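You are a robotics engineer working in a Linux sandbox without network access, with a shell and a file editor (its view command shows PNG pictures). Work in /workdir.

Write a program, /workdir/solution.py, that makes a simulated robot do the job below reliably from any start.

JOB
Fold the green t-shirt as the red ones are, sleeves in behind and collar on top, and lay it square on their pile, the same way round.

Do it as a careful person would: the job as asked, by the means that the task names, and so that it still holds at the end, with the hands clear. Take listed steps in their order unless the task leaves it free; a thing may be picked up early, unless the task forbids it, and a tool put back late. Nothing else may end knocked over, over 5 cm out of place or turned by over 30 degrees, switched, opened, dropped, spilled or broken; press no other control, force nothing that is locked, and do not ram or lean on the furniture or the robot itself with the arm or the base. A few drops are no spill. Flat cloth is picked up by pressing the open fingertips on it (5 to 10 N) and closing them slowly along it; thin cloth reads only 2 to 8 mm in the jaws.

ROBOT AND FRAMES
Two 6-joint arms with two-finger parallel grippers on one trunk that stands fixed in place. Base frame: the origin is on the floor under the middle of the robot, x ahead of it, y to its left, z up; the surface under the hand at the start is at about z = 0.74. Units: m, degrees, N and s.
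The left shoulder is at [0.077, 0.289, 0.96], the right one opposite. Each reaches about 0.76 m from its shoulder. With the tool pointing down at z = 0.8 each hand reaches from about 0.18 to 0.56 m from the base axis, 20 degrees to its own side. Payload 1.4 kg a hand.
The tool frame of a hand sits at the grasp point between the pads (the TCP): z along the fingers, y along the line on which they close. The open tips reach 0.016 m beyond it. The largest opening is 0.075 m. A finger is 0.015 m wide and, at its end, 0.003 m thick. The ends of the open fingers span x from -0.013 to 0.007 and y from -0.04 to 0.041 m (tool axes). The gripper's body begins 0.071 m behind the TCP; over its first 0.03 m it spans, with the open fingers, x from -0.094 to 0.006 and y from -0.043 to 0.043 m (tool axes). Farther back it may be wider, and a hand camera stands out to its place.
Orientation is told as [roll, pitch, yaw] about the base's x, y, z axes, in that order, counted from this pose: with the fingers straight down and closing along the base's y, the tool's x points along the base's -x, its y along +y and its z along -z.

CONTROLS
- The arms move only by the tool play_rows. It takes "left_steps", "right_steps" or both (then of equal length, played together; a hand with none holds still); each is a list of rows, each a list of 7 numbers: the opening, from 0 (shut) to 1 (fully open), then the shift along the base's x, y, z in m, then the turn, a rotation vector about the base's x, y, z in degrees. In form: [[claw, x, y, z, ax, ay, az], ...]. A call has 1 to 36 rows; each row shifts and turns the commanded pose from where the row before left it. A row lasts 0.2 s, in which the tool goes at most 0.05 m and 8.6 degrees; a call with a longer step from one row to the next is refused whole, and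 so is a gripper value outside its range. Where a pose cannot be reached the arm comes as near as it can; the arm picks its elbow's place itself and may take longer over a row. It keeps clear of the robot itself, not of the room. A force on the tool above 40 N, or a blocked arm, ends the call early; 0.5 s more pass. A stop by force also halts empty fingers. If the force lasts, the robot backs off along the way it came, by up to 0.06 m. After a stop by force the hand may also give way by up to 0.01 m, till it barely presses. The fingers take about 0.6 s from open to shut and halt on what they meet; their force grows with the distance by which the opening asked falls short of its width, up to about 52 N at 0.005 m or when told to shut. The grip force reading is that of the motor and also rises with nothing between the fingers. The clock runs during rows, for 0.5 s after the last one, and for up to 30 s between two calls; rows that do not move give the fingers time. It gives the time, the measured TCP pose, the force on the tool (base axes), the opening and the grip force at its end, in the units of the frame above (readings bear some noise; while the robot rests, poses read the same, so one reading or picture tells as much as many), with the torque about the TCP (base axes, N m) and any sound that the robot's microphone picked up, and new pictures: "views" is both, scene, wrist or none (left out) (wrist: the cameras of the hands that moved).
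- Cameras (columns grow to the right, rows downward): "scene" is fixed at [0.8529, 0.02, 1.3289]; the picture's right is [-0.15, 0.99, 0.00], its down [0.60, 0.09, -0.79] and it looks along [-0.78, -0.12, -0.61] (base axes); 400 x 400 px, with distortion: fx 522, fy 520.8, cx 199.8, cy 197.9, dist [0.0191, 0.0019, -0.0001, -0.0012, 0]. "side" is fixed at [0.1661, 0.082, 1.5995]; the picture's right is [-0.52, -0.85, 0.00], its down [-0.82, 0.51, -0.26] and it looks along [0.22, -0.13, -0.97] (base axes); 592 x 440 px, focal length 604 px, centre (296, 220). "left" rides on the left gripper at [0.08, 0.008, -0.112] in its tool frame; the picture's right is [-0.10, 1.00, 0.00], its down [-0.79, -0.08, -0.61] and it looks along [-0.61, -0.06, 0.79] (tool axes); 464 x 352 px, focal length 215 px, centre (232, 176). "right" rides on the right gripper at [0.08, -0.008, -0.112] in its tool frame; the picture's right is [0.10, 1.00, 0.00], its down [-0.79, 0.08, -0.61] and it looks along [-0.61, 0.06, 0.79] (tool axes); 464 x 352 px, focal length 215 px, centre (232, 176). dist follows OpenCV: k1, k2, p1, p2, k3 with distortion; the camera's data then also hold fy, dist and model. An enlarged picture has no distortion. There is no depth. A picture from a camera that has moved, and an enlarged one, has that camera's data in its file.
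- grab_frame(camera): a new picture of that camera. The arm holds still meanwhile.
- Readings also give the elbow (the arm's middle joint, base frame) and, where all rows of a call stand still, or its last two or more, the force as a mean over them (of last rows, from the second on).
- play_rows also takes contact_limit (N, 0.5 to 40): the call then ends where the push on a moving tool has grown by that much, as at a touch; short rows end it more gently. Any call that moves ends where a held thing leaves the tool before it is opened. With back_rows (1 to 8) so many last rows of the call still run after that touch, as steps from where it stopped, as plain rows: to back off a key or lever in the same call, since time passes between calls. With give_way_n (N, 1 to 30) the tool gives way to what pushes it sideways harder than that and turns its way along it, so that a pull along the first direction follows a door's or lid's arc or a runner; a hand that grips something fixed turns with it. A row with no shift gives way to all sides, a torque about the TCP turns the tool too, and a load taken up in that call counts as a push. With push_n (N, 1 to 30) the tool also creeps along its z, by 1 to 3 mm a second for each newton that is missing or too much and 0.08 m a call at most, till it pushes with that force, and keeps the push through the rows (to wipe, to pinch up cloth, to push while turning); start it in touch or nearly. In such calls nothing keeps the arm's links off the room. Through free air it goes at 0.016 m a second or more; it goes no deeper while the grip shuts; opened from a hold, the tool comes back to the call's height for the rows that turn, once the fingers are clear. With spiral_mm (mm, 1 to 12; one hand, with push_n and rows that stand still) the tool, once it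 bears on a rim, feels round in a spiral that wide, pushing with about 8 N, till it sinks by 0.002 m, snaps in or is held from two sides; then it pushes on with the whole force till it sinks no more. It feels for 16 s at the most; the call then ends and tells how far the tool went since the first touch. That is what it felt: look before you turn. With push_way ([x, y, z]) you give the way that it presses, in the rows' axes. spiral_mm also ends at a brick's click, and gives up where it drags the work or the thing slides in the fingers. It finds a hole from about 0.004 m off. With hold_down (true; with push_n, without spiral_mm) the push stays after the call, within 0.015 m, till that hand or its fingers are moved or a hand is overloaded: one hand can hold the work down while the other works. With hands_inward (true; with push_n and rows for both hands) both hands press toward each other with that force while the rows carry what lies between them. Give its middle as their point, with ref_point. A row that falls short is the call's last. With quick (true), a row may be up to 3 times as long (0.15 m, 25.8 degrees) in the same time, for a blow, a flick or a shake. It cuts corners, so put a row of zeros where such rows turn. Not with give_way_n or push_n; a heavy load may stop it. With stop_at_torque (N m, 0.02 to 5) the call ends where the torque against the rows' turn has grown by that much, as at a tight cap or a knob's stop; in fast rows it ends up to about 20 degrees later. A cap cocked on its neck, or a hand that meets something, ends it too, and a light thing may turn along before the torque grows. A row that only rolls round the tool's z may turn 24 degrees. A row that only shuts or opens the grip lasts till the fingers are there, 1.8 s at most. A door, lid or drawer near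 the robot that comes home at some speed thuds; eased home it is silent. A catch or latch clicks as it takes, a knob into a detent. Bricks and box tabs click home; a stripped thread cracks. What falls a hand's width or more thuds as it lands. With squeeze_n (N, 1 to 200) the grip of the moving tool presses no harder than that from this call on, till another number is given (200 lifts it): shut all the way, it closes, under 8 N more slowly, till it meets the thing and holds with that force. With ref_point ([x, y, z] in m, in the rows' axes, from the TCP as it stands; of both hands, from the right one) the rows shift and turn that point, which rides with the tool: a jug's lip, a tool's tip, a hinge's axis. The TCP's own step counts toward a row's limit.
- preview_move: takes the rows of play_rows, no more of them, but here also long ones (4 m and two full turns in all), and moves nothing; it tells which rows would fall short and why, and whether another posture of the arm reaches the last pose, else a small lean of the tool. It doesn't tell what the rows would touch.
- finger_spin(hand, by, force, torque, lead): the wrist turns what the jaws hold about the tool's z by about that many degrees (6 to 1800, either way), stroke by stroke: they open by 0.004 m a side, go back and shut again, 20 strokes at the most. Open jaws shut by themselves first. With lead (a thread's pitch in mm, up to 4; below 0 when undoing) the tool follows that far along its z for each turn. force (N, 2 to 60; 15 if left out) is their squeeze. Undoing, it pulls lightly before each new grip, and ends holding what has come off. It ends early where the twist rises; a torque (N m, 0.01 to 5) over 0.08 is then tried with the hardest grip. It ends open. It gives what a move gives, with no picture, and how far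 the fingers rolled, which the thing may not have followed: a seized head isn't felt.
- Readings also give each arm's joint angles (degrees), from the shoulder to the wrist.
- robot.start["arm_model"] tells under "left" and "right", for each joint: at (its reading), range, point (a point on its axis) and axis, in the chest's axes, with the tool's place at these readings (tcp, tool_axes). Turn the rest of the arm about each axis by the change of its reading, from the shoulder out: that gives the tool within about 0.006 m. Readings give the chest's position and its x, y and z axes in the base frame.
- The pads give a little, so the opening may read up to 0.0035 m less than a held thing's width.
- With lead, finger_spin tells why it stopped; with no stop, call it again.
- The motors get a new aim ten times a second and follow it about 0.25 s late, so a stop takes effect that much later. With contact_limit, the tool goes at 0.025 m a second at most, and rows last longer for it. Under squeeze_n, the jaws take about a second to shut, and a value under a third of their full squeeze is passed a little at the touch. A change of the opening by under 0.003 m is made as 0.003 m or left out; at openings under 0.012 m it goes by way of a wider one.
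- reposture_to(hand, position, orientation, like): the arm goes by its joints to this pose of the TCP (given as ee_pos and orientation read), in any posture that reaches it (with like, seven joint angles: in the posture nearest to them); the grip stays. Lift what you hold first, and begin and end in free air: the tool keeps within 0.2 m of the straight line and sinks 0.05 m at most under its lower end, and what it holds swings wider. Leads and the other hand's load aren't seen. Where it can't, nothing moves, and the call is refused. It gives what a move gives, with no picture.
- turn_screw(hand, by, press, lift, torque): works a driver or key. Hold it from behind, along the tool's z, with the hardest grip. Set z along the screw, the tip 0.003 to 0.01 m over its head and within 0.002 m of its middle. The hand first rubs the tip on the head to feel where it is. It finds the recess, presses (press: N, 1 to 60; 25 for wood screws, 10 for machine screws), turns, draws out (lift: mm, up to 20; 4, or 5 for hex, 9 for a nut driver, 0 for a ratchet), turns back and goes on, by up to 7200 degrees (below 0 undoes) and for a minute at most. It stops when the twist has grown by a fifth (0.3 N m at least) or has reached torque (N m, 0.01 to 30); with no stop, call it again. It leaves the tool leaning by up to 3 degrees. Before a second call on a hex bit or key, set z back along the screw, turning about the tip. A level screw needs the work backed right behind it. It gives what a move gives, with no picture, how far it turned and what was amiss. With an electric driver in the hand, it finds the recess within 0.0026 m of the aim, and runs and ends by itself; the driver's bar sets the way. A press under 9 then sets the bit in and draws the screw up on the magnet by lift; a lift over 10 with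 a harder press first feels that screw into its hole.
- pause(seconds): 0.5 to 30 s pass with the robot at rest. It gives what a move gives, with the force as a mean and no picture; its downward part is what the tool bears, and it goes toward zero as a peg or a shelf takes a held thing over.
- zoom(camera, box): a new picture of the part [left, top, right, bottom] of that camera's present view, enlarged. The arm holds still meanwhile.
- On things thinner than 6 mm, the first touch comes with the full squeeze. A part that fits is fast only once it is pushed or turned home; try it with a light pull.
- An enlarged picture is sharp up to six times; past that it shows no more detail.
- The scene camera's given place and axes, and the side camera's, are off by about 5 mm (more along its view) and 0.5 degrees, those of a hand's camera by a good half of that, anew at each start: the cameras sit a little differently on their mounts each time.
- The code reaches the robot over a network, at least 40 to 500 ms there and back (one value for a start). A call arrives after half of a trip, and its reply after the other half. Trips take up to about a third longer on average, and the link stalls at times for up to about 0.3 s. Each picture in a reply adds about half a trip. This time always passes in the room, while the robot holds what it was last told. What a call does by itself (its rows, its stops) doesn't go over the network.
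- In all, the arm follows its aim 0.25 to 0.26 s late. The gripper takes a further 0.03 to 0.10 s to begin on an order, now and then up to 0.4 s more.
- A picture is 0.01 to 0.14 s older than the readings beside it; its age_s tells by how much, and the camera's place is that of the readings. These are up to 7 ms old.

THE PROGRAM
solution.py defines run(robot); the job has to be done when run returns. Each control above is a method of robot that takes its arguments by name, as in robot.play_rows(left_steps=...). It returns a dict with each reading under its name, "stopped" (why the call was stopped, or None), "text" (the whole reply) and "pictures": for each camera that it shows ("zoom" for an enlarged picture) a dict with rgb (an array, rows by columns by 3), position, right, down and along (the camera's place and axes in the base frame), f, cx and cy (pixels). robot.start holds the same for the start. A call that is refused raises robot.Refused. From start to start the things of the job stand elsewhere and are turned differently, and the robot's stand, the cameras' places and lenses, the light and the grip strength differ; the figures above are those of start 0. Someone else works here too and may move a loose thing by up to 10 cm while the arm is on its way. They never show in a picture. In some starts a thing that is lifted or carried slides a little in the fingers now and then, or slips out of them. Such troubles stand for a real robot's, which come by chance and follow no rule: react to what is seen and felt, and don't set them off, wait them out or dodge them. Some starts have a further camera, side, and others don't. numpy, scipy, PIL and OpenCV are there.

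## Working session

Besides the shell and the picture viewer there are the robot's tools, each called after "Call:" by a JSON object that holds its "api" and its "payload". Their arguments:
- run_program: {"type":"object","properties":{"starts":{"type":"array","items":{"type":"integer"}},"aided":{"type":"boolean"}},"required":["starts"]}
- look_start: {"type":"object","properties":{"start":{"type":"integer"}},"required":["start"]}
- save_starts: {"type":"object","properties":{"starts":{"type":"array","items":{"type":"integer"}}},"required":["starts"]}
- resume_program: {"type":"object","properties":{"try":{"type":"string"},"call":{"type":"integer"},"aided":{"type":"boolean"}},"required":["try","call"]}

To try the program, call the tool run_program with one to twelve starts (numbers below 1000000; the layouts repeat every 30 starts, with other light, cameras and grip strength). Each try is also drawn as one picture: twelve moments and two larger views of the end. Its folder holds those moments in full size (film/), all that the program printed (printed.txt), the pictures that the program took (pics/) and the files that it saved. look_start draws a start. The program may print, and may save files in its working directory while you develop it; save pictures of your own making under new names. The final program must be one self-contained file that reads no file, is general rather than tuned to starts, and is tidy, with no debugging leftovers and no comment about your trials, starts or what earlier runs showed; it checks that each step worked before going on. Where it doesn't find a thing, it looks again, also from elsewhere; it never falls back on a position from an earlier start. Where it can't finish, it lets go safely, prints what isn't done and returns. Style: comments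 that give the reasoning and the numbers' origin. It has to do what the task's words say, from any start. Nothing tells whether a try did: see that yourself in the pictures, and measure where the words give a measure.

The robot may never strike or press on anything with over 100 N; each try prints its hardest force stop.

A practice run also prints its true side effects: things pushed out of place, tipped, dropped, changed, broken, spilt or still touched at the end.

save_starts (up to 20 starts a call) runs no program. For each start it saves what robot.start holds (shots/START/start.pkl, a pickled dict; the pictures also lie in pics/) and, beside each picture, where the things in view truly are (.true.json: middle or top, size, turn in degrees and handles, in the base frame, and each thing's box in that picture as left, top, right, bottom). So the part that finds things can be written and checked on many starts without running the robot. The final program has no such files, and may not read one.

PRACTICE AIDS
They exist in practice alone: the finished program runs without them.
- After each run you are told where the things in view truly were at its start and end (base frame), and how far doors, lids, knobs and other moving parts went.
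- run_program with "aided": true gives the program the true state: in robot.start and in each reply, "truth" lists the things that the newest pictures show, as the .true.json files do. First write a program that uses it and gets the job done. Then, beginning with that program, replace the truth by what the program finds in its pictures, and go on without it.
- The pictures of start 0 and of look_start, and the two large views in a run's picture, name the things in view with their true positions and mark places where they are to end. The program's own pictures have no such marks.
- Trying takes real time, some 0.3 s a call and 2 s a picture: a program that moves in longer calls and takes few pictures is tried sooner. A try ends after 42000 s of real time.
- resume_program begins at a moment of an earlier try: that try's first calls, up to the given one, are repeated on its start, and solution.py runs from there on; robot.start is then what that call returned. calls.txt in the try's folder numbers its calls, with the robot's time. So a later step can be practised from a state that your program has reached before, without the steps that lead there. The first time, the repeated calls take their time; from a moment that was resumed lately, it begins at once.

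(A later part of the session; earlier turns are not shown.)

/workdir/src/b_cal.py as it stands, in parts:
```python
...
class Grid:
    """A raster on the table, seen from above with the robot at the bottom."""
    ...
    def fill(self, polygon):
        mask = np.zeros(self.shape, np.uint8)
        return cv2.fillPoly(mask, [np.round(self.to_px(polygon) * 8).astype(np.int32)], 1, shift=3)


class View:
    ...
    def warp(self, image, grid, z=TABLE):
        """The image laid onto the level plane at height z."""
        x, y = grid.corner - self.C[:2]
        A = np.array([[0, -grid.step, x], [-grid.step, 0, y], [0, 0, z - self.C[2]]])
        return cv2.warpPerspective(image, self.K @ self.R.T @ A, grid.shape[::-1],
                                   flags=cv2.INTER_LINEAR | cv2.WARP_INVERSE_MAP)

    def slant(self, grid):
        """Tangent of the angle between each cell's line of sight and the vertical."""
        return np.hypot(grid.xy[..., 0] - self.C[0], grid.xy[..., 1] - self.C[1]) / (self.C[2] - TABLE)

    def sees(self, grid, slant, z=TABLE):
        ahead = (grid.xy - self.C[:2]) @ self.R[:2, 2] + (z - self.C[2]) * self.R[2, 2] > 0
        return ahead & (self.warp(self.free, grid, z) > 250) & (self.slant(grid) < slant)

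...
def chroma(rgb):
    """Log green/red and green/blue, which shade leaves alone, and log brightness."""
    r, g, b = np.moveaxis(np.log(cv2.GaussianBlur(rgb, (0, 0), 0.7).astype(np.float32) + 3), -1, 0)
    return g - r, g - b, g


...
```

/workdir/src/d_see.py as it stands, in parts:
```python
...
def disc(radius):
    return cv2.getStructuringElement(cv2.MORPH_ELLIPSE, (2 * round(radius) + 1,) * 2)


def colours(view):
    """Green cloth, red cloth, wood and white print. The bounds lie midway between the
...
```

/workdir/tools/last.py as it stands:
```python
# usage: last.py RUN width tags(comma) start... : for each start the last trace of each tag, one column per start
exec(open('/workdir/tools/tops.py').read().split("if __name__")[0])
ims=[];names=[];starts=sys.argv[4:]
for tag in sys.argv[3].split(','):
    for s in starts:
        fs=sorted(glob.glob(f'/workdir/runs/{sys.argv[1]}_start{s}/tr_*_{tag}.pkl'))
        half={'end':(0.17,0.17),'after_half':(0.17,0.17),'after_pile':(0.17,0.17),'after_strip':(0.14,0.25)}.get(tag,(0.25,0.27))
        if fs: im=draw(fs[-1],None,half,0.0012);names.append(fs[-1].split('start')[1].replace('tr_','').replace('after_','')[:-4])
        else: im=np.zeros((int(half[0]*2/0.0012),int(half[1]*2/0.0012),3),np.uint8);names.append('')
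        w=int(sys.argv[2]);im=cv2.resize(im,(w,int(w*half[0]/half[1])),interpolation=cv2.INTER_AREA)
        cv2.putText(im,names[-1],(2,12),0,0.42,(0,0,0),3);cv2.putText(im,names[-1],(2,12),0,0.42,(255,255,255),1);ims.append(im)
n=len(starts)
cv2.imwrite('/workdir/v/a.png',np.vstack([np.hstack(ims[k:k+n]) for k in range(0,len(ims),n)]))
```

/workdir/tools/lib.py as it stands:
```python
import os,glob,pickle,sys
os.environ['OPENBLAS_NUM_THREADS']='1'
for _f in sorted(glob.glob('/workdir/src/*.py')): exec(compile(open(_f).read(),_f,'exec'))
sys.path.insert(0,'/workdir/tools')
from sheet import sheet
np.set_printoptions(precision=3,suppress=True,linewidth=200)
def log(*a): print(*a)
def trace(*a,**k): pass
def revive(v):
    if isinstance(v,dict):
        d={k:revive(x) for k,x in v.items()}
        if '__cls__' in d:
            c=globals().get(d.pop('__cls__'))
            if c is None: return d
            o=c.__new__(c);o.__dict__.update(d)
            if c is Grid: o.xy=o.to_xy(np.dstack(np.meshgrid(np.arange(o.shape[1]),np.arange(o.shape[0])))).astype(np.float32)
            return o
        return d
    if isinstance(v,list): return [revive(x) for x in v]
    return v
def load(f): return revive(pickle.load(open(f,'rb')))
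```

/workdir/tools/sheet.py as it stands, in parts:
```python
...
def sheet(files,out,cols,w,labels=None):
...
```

View /workdir/v/a.png

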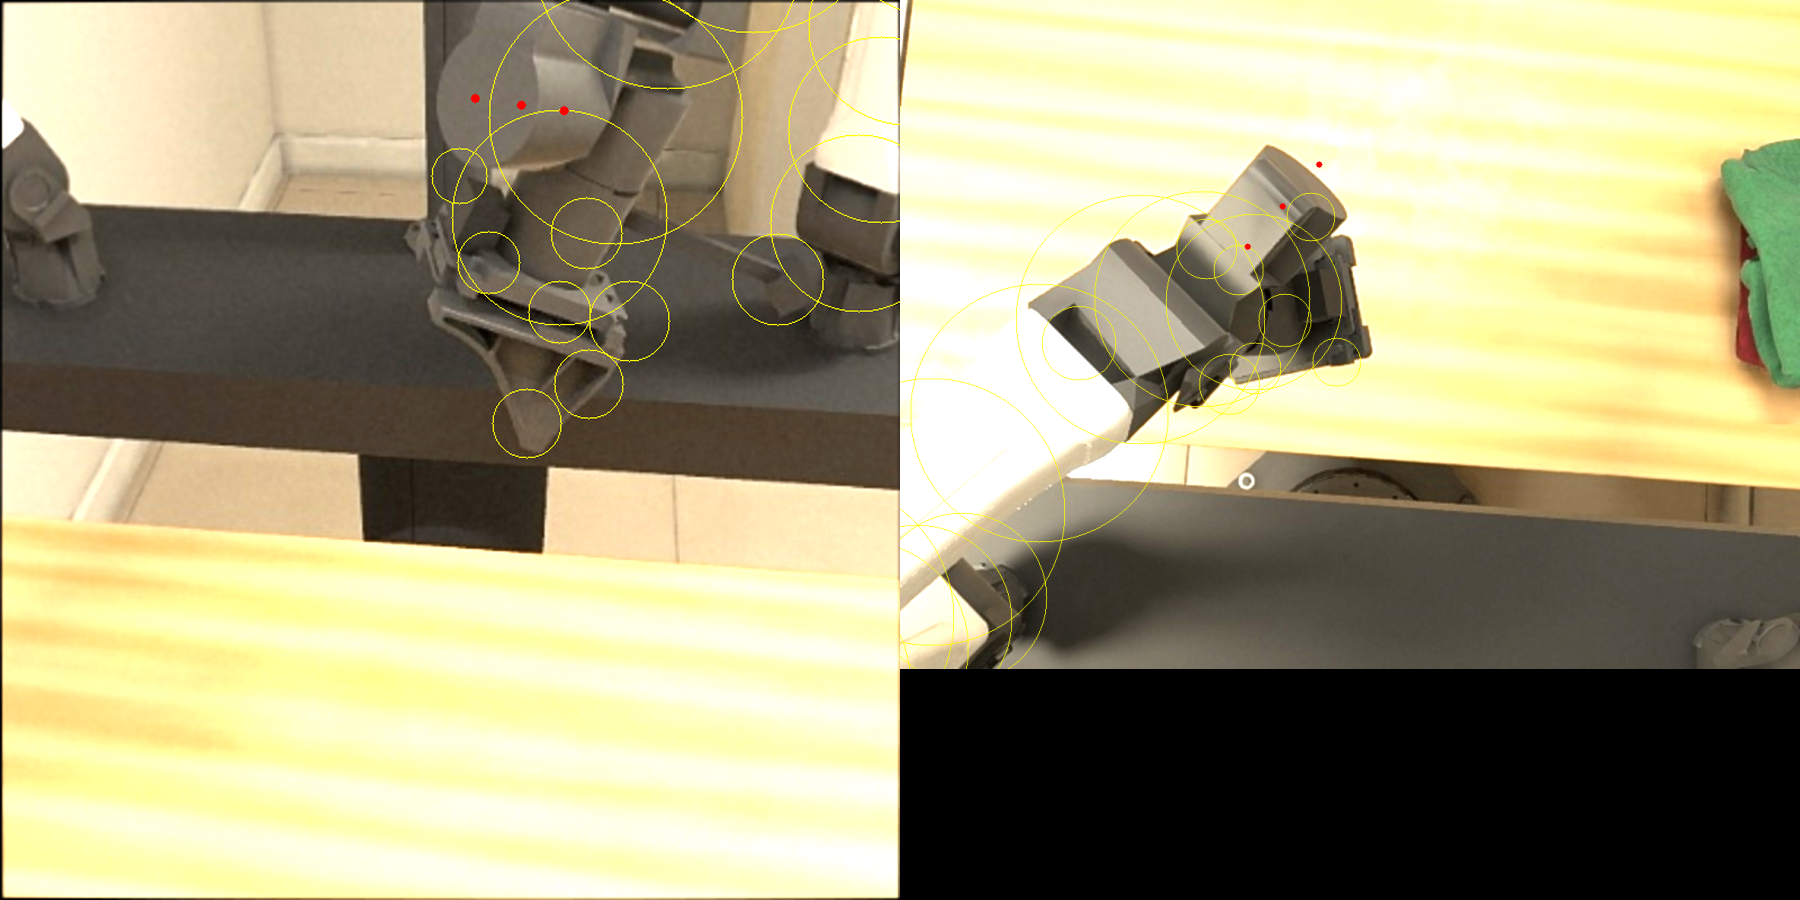

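```bash
cd /workdir
cat > /tmp/s.py <<'EOF'
exec(open('/workdir/tools/tops.py').read().split("if __name__")[0])
ims=[];names=[]
for tag in ('after_half','end'):
  for s in (15,5,13,4,8,9,24,1):
    fs=sorted(glob.glob(f'/workdir/runs/018_start{s}/tr_*_{tag}.pkl'))
    if not fs: ims+= [np.zeros((300,300,3),np.uint8)];names+=[''];continue
    d=load(fs[-1]);o=d['outline'];g=Grid((o.max(0)+o.min(0))/2,0.15,0.001);z=d['z']
    out=[]
    v=min(d['views'],key=lambda v:-(v.sees(g,1.7,z)/((0.2+v.slant(g)**2)*(v.C[2]-z))**2).mean())
    green=v.warp(colours(v)[...,0],g,z)>0.9
    light=v.warp(chroma(v.rgb)[2],g,z)
    inside=cv2.erode(g.fill(o),disc(10))>0
    # creases: thin dark lines (black top-hat), away from the print
    pure=cv2.erode(green.astype(np.uint8),disc(3))>0
    L=np.where(green,light,np.median(light[green])).astype(np.float32)
    hat=cv2.morphologyEx(L,cv2.MORPH_BLACKHAT,disc(10))
    dark=(hat>0.3)&inside&pure
    im=v.warp(v.rgb,g,z)[...,::-1].copy();im[dark]=(0,0,255)
    ims.append(im);names.append(f'{s} {dark.sum()/100:.1f} {((hat>0.2)&inside&pure).sum()/100:.1f} {((hat>0.45)&inside&pure).sum()/100:.1f} z{v.C[2]:.2f}')
sheet(ims,'/workdir/v/a.png',8,245,names)
EOF
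python3 /tmp/s.py
```

```text
(no output)
```

View /workdir/v/a.png

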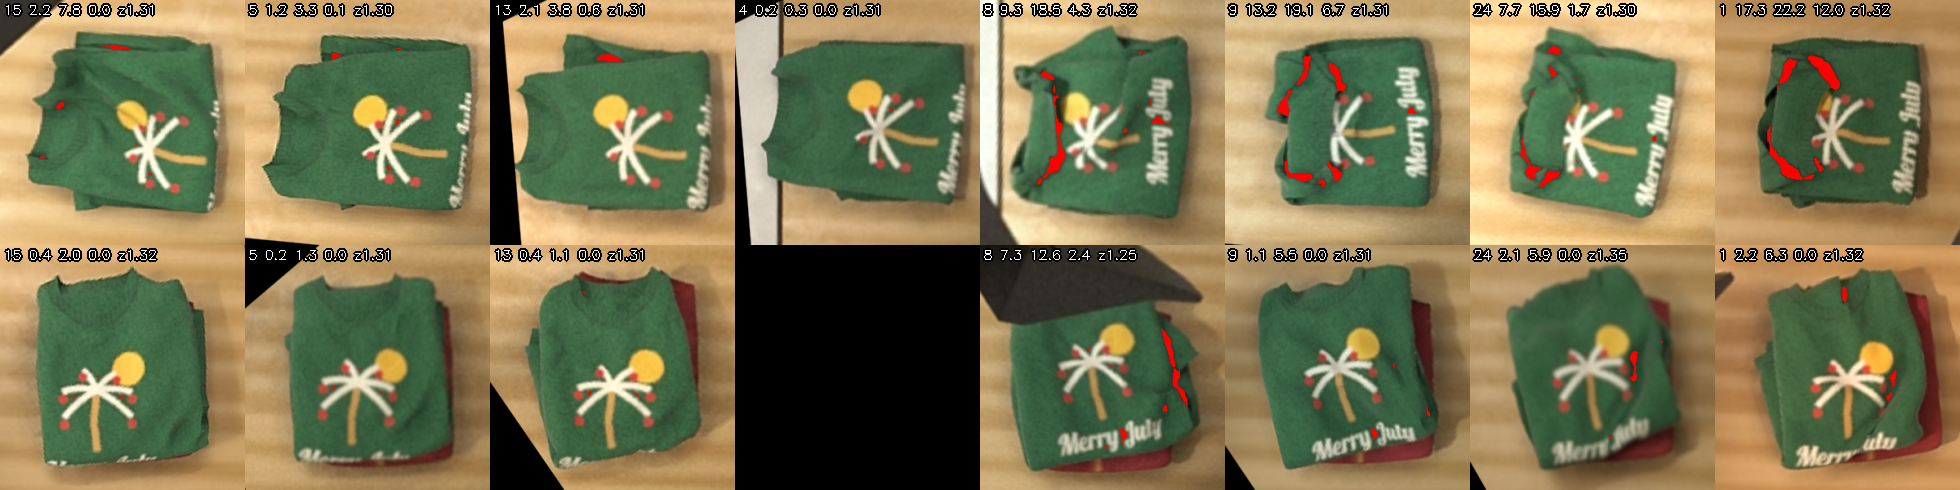

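```bash
cd /workdir; ls; wc -l src/*
```

```text
data
exp
old
pics
runs
shots
solution.py
src
start0
tools
v
  162 src/a_arm.py
  238 src/b_cal.py
  233 src/c_rig.py
  155 src/d_see.py
   97 src/d_shirt.py
  274 src/e_work.py
  406 src/f_job.py
 1565 total
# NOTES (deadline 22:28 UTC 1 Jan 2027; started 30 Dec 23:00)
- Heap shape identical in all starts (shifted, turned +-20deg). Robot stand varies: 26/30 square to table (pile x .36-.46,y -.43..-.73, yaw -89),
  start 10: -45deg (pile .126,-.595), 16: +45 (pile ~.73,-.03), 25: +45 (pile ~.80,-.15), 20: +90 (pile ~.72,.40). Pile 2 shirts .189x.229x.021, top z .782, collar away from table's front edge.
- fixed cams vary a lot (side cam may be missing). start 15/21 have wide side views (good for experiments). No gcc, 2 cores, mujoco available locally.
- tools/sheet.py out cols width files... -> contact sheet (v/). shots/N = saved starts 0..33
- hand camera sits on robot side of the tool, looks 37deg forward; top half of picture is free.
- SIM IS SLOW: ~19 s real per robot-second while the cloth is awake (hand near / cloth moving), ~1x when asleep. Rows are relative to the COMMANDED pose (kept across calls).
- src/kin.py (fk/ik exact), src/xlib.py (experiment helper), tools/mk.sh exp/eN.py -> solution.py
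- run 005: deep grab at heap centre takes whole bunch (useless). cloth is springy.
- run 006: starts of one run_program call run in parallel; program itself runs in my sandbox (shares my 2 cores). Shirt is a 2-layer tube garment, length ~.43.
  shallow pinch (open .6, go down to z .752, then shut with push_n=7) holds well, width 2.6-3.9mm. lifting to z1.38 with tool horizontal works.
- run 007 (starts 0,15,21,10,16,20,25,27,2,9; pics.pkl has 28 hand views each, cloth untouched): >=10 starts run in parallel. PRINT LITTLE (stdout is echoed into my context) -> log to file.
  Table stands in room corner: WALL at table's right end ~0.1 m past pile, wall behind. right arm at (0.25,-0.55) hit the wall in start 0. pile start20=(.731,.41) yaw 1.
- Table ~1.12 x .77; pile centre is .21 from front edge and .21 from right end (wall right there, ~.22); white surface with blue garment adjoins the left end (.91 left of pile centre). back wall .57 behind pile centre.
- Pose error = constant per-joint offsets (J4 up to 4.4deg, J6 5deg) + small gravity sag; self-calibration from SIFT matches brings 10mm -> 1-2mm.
PLAN: calibrate -> lowest-point regrasps on table until diagonal (sleeve tip + opposite hem corner) -> 2-hand lay-down -> fit folded template -> hem corners -> lay face down
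  -> side folds -> half fold -> ONE-handed carry to pile (left arm can't reach it).
```

```bash
cd /workdir; cat src/a_arm.py
```

```text
import itertools
import math
import re

import cv2
import numpy as np
from scipy.ndimage import gaussian_filter1d
from scipy.spatial.transform import Rotation

TABLE = 0.74        # height of the table top, as the task gives it
HANDS = ("left", "right")
SIDE = {"left": 1, "right": -1}
OTHER = {"left": "right", "right": "left"}


class Trouble(Exception):
    """A step did not work; the text says which."""


class Miss(Trouble):
    """The cloth was not taken up. It lies as it did, and the hands are above it."""


# ---------------------------------------------------------------- geometry

def rx(deg):
    c, s = math.cos(math.radians(deg)), math.sin(math.radians(deg))
    return np.array([[1, 0, 0], [0, c, -s], [0, s, c]])


def ry(deg):
    c, s = math.cos(math.radians(deg)), math.sin(math.radians(deg))
    return np.array([[c, 0, s], [0, 1, 0], [-s, 0, c]])


def rz(deg):
    c, s = math.cos(math.radians(deg)), math.sin(math.radians(deg))
    return np.array([[c, -s, 0], [s, c, 0], [0, 0, 1]])


def turned(points, deg):
    """Points in the plane, turned about the origin."""
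    return np.asarray(points, float) @ rz(deg)[:2, :2].T


def heading(v):
    return math.degrees(math.atan2(v[1], v[0]))


def way(deg):
    return turned([1, 0], deg)


def wrap(deg, period=360):
    return (deg + period / 2) % period - period / 2


def norm(v):
    return np.linalg.norm(v, axis=-1)


def unit(v):
    return v / (norm(v)[..., None] + 1e-12)


def at(xy, z):
    return np.array([xy[0], xy[1], z])


# ---------------------------------------------------------------- the arms
# Link sizes and joint ranges are those of robot.start["arm_model"], with its
# empty third joint left out. Both arms are alike but for the joints' signs.

LOW = np.array([-148, -88, 2, -88, 2, -118])
HIGH = np.array([173, 118, 175, 88, 178, 118])
UPPER_ARM = 0.264
FOREARM = np.array([0.245, 0, 0.06])
WRIST = 0.074
TOOL = np.array([0.044, 0, 0.1663])     # from the wrist's centre to the TCP
FLANGE = np.array([[0, 0, 1], [0, 1, 0], [-1, 0, 0]])
TIP = np.array([-0.003, 0, 0.016])      # from the TCP to the middle of the fingertips
CAMERA = np.array([0.08, 0, -0.112])    # from the TCP to the hand's camera
DOWN = np.diag([-1, 1, -1])             # tool axes with the fingers straight down
SHOULDER = {hand: np.array([0.06, 0.3 * SIDE[hand], 0.96]) for hand in HANDS}


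def chain(hand, q):
    """Shoulder, elbow, both wrist joints and TCP, and the tool's axes."""
    R = rz(-SIDE[hand] * q[0])
    shoulder = SHOULDER[hand] + 0.02 * R[:, 0]
    R = R @ ry(q[1])
    elbow = shoulder + UPPER_ARM * R[:, 2]
    R = R @ ry(q[2] - 90)
    wrist = elbow + R @ FOREARM
    R = R @ ry(q[3])
    centre = wrist + WRIST * R[:, 0]
    R = R @ rz(SIDE[hand] * (q[4] - 90)) @ rx(-SIDE[hand] * q[5]) @ FLANGE
    return np.array([shoulder, elbow, wrist, centre, centre + R @ TOOL]), R


def forward(hand, q):
    joints, R = chain(hand, q)
    return joints[-1], R


def inverse(hand, p, R):
    """Joint angles (elbow up) for a tool pose; None where the arm is too short."""
    w = p - R @ TOOL - SHOULDER[hand]
    azimuth = heading(w)
    M = rz(-azimuth) @ R @ FLANGE.T
    pitch = (math.atan2(-M[2, 0], M[0, 0]) + math.pi / 2) % math.tau - math.pi / 2
    out = math.hypot(w[0], w[1]) - 0.02 - WRIST * math.cos(pitch)
    up = w[2] + WRIST * math.sin(pitch)
    d, fore = math.hypot(out, up), math.hypot(*FOREARM)
    if not 0.03 < d < UPPER_ARM + fore:
        return None
    lift = math.atan2(out, up) - math.acos((UPPER_ARM**2 + d * d - fore**2) / (2 * UPPER_ARM * d))
    bend = math.acos((d * d - UPPER_ARM**2 - fore**2) / (2 * UPPER_ARM * fore))
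    bend += math.atan2(FOREARM[2], FOREARM[0])
    s = SIDE[hand]
    return np.degrees([-s * math.radians(azimuth), lift, bend, pitch - lift - bend + math.pi / 2,
                       math.pi / 2 + s * math.asin(max(-1, min(1, M[1, 0]))),
                       -s * math.atan2(-M[1, 2], M[1, 1])])


def lever(hand, q):
    """How hard the arm's own weight turns each joint, about 1 at full stretch."""
    (shoulder, elbow, wrist, _, tcp), R = chain(hand, q)
    out = rz(-SIDE[hand] * q[0])[:, 0]
    mass = tcp - R @ [0.044, 0, 0.09]
    return np.array([0, (mass + 0.5 * elbow - 1.5 * shoulder) @ out / 0.5, (mass - elbow) @ out / 0.3,
                     (mass - wrist) @ out / 0.15, math.cos(math.radians(q[4])), 0])


# Balls (tool axes, radius) round the fingers, the housing and the camera.
GRIPPER_BALLS = np.array([
    [0, 0, 0.01, 0.02], [0, 0.035, -0.045, 0.018], [0, -0.035, -0.045, 0.018], [-0.044, 0, -0.11, 0.054],
    [-0.005, 0.045, -0.09, 0.02], [-0.005, -0.045, -0.09, 0.02], [-0.085, 0.045, -0.095, 0.015],
    [-0.085, -0.045, -0.095, 0.015], [0.085, 0, -0.12, 0.025]])


def body(hand, q):
    """Balls (centres, radii) that cover the gripper, the wrist and the arm back to the shoulder."""
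    (shoulder, elbow, wrist, centre, tcp), R = chain(hand, q)
    return (np.vstack([tcp + GRIPPER_BALLS[:, :3] @ R.T, centre, np.linspace(wrist, elbow, 5), np.linspace(elbow, shoulder, 5)[1:]]),
            np.r_[GRIPPER_BALLS[:, 3], [0.06] * 10])


def gap(postures):
    """The least distance between the two arms."""
    (a, a_radii), (b, b_radii) = (body(hand, postures[hand]) for hand in HANDS)
    return (norm(a[:, None] - b) - a_radii[:, None] - b_radii).min()


def strain(hand, q, force):
    """How far beyond q the motors must aim for the fingertips to push with `force`.
    The joints are springs: 80 N m a radian in the arm, 10 in the wrist."""
    def tip(q):
        p, R = forward(hand, q)
        return p + R @ TIP
    travel = np.array([tip(q + step) - tip(q) for step in np.eye(6) * 0.01]) / math.radians(0.01)
    return np.degrees(travel @ force / [80, 80, 80, 10, 10, 10])
```

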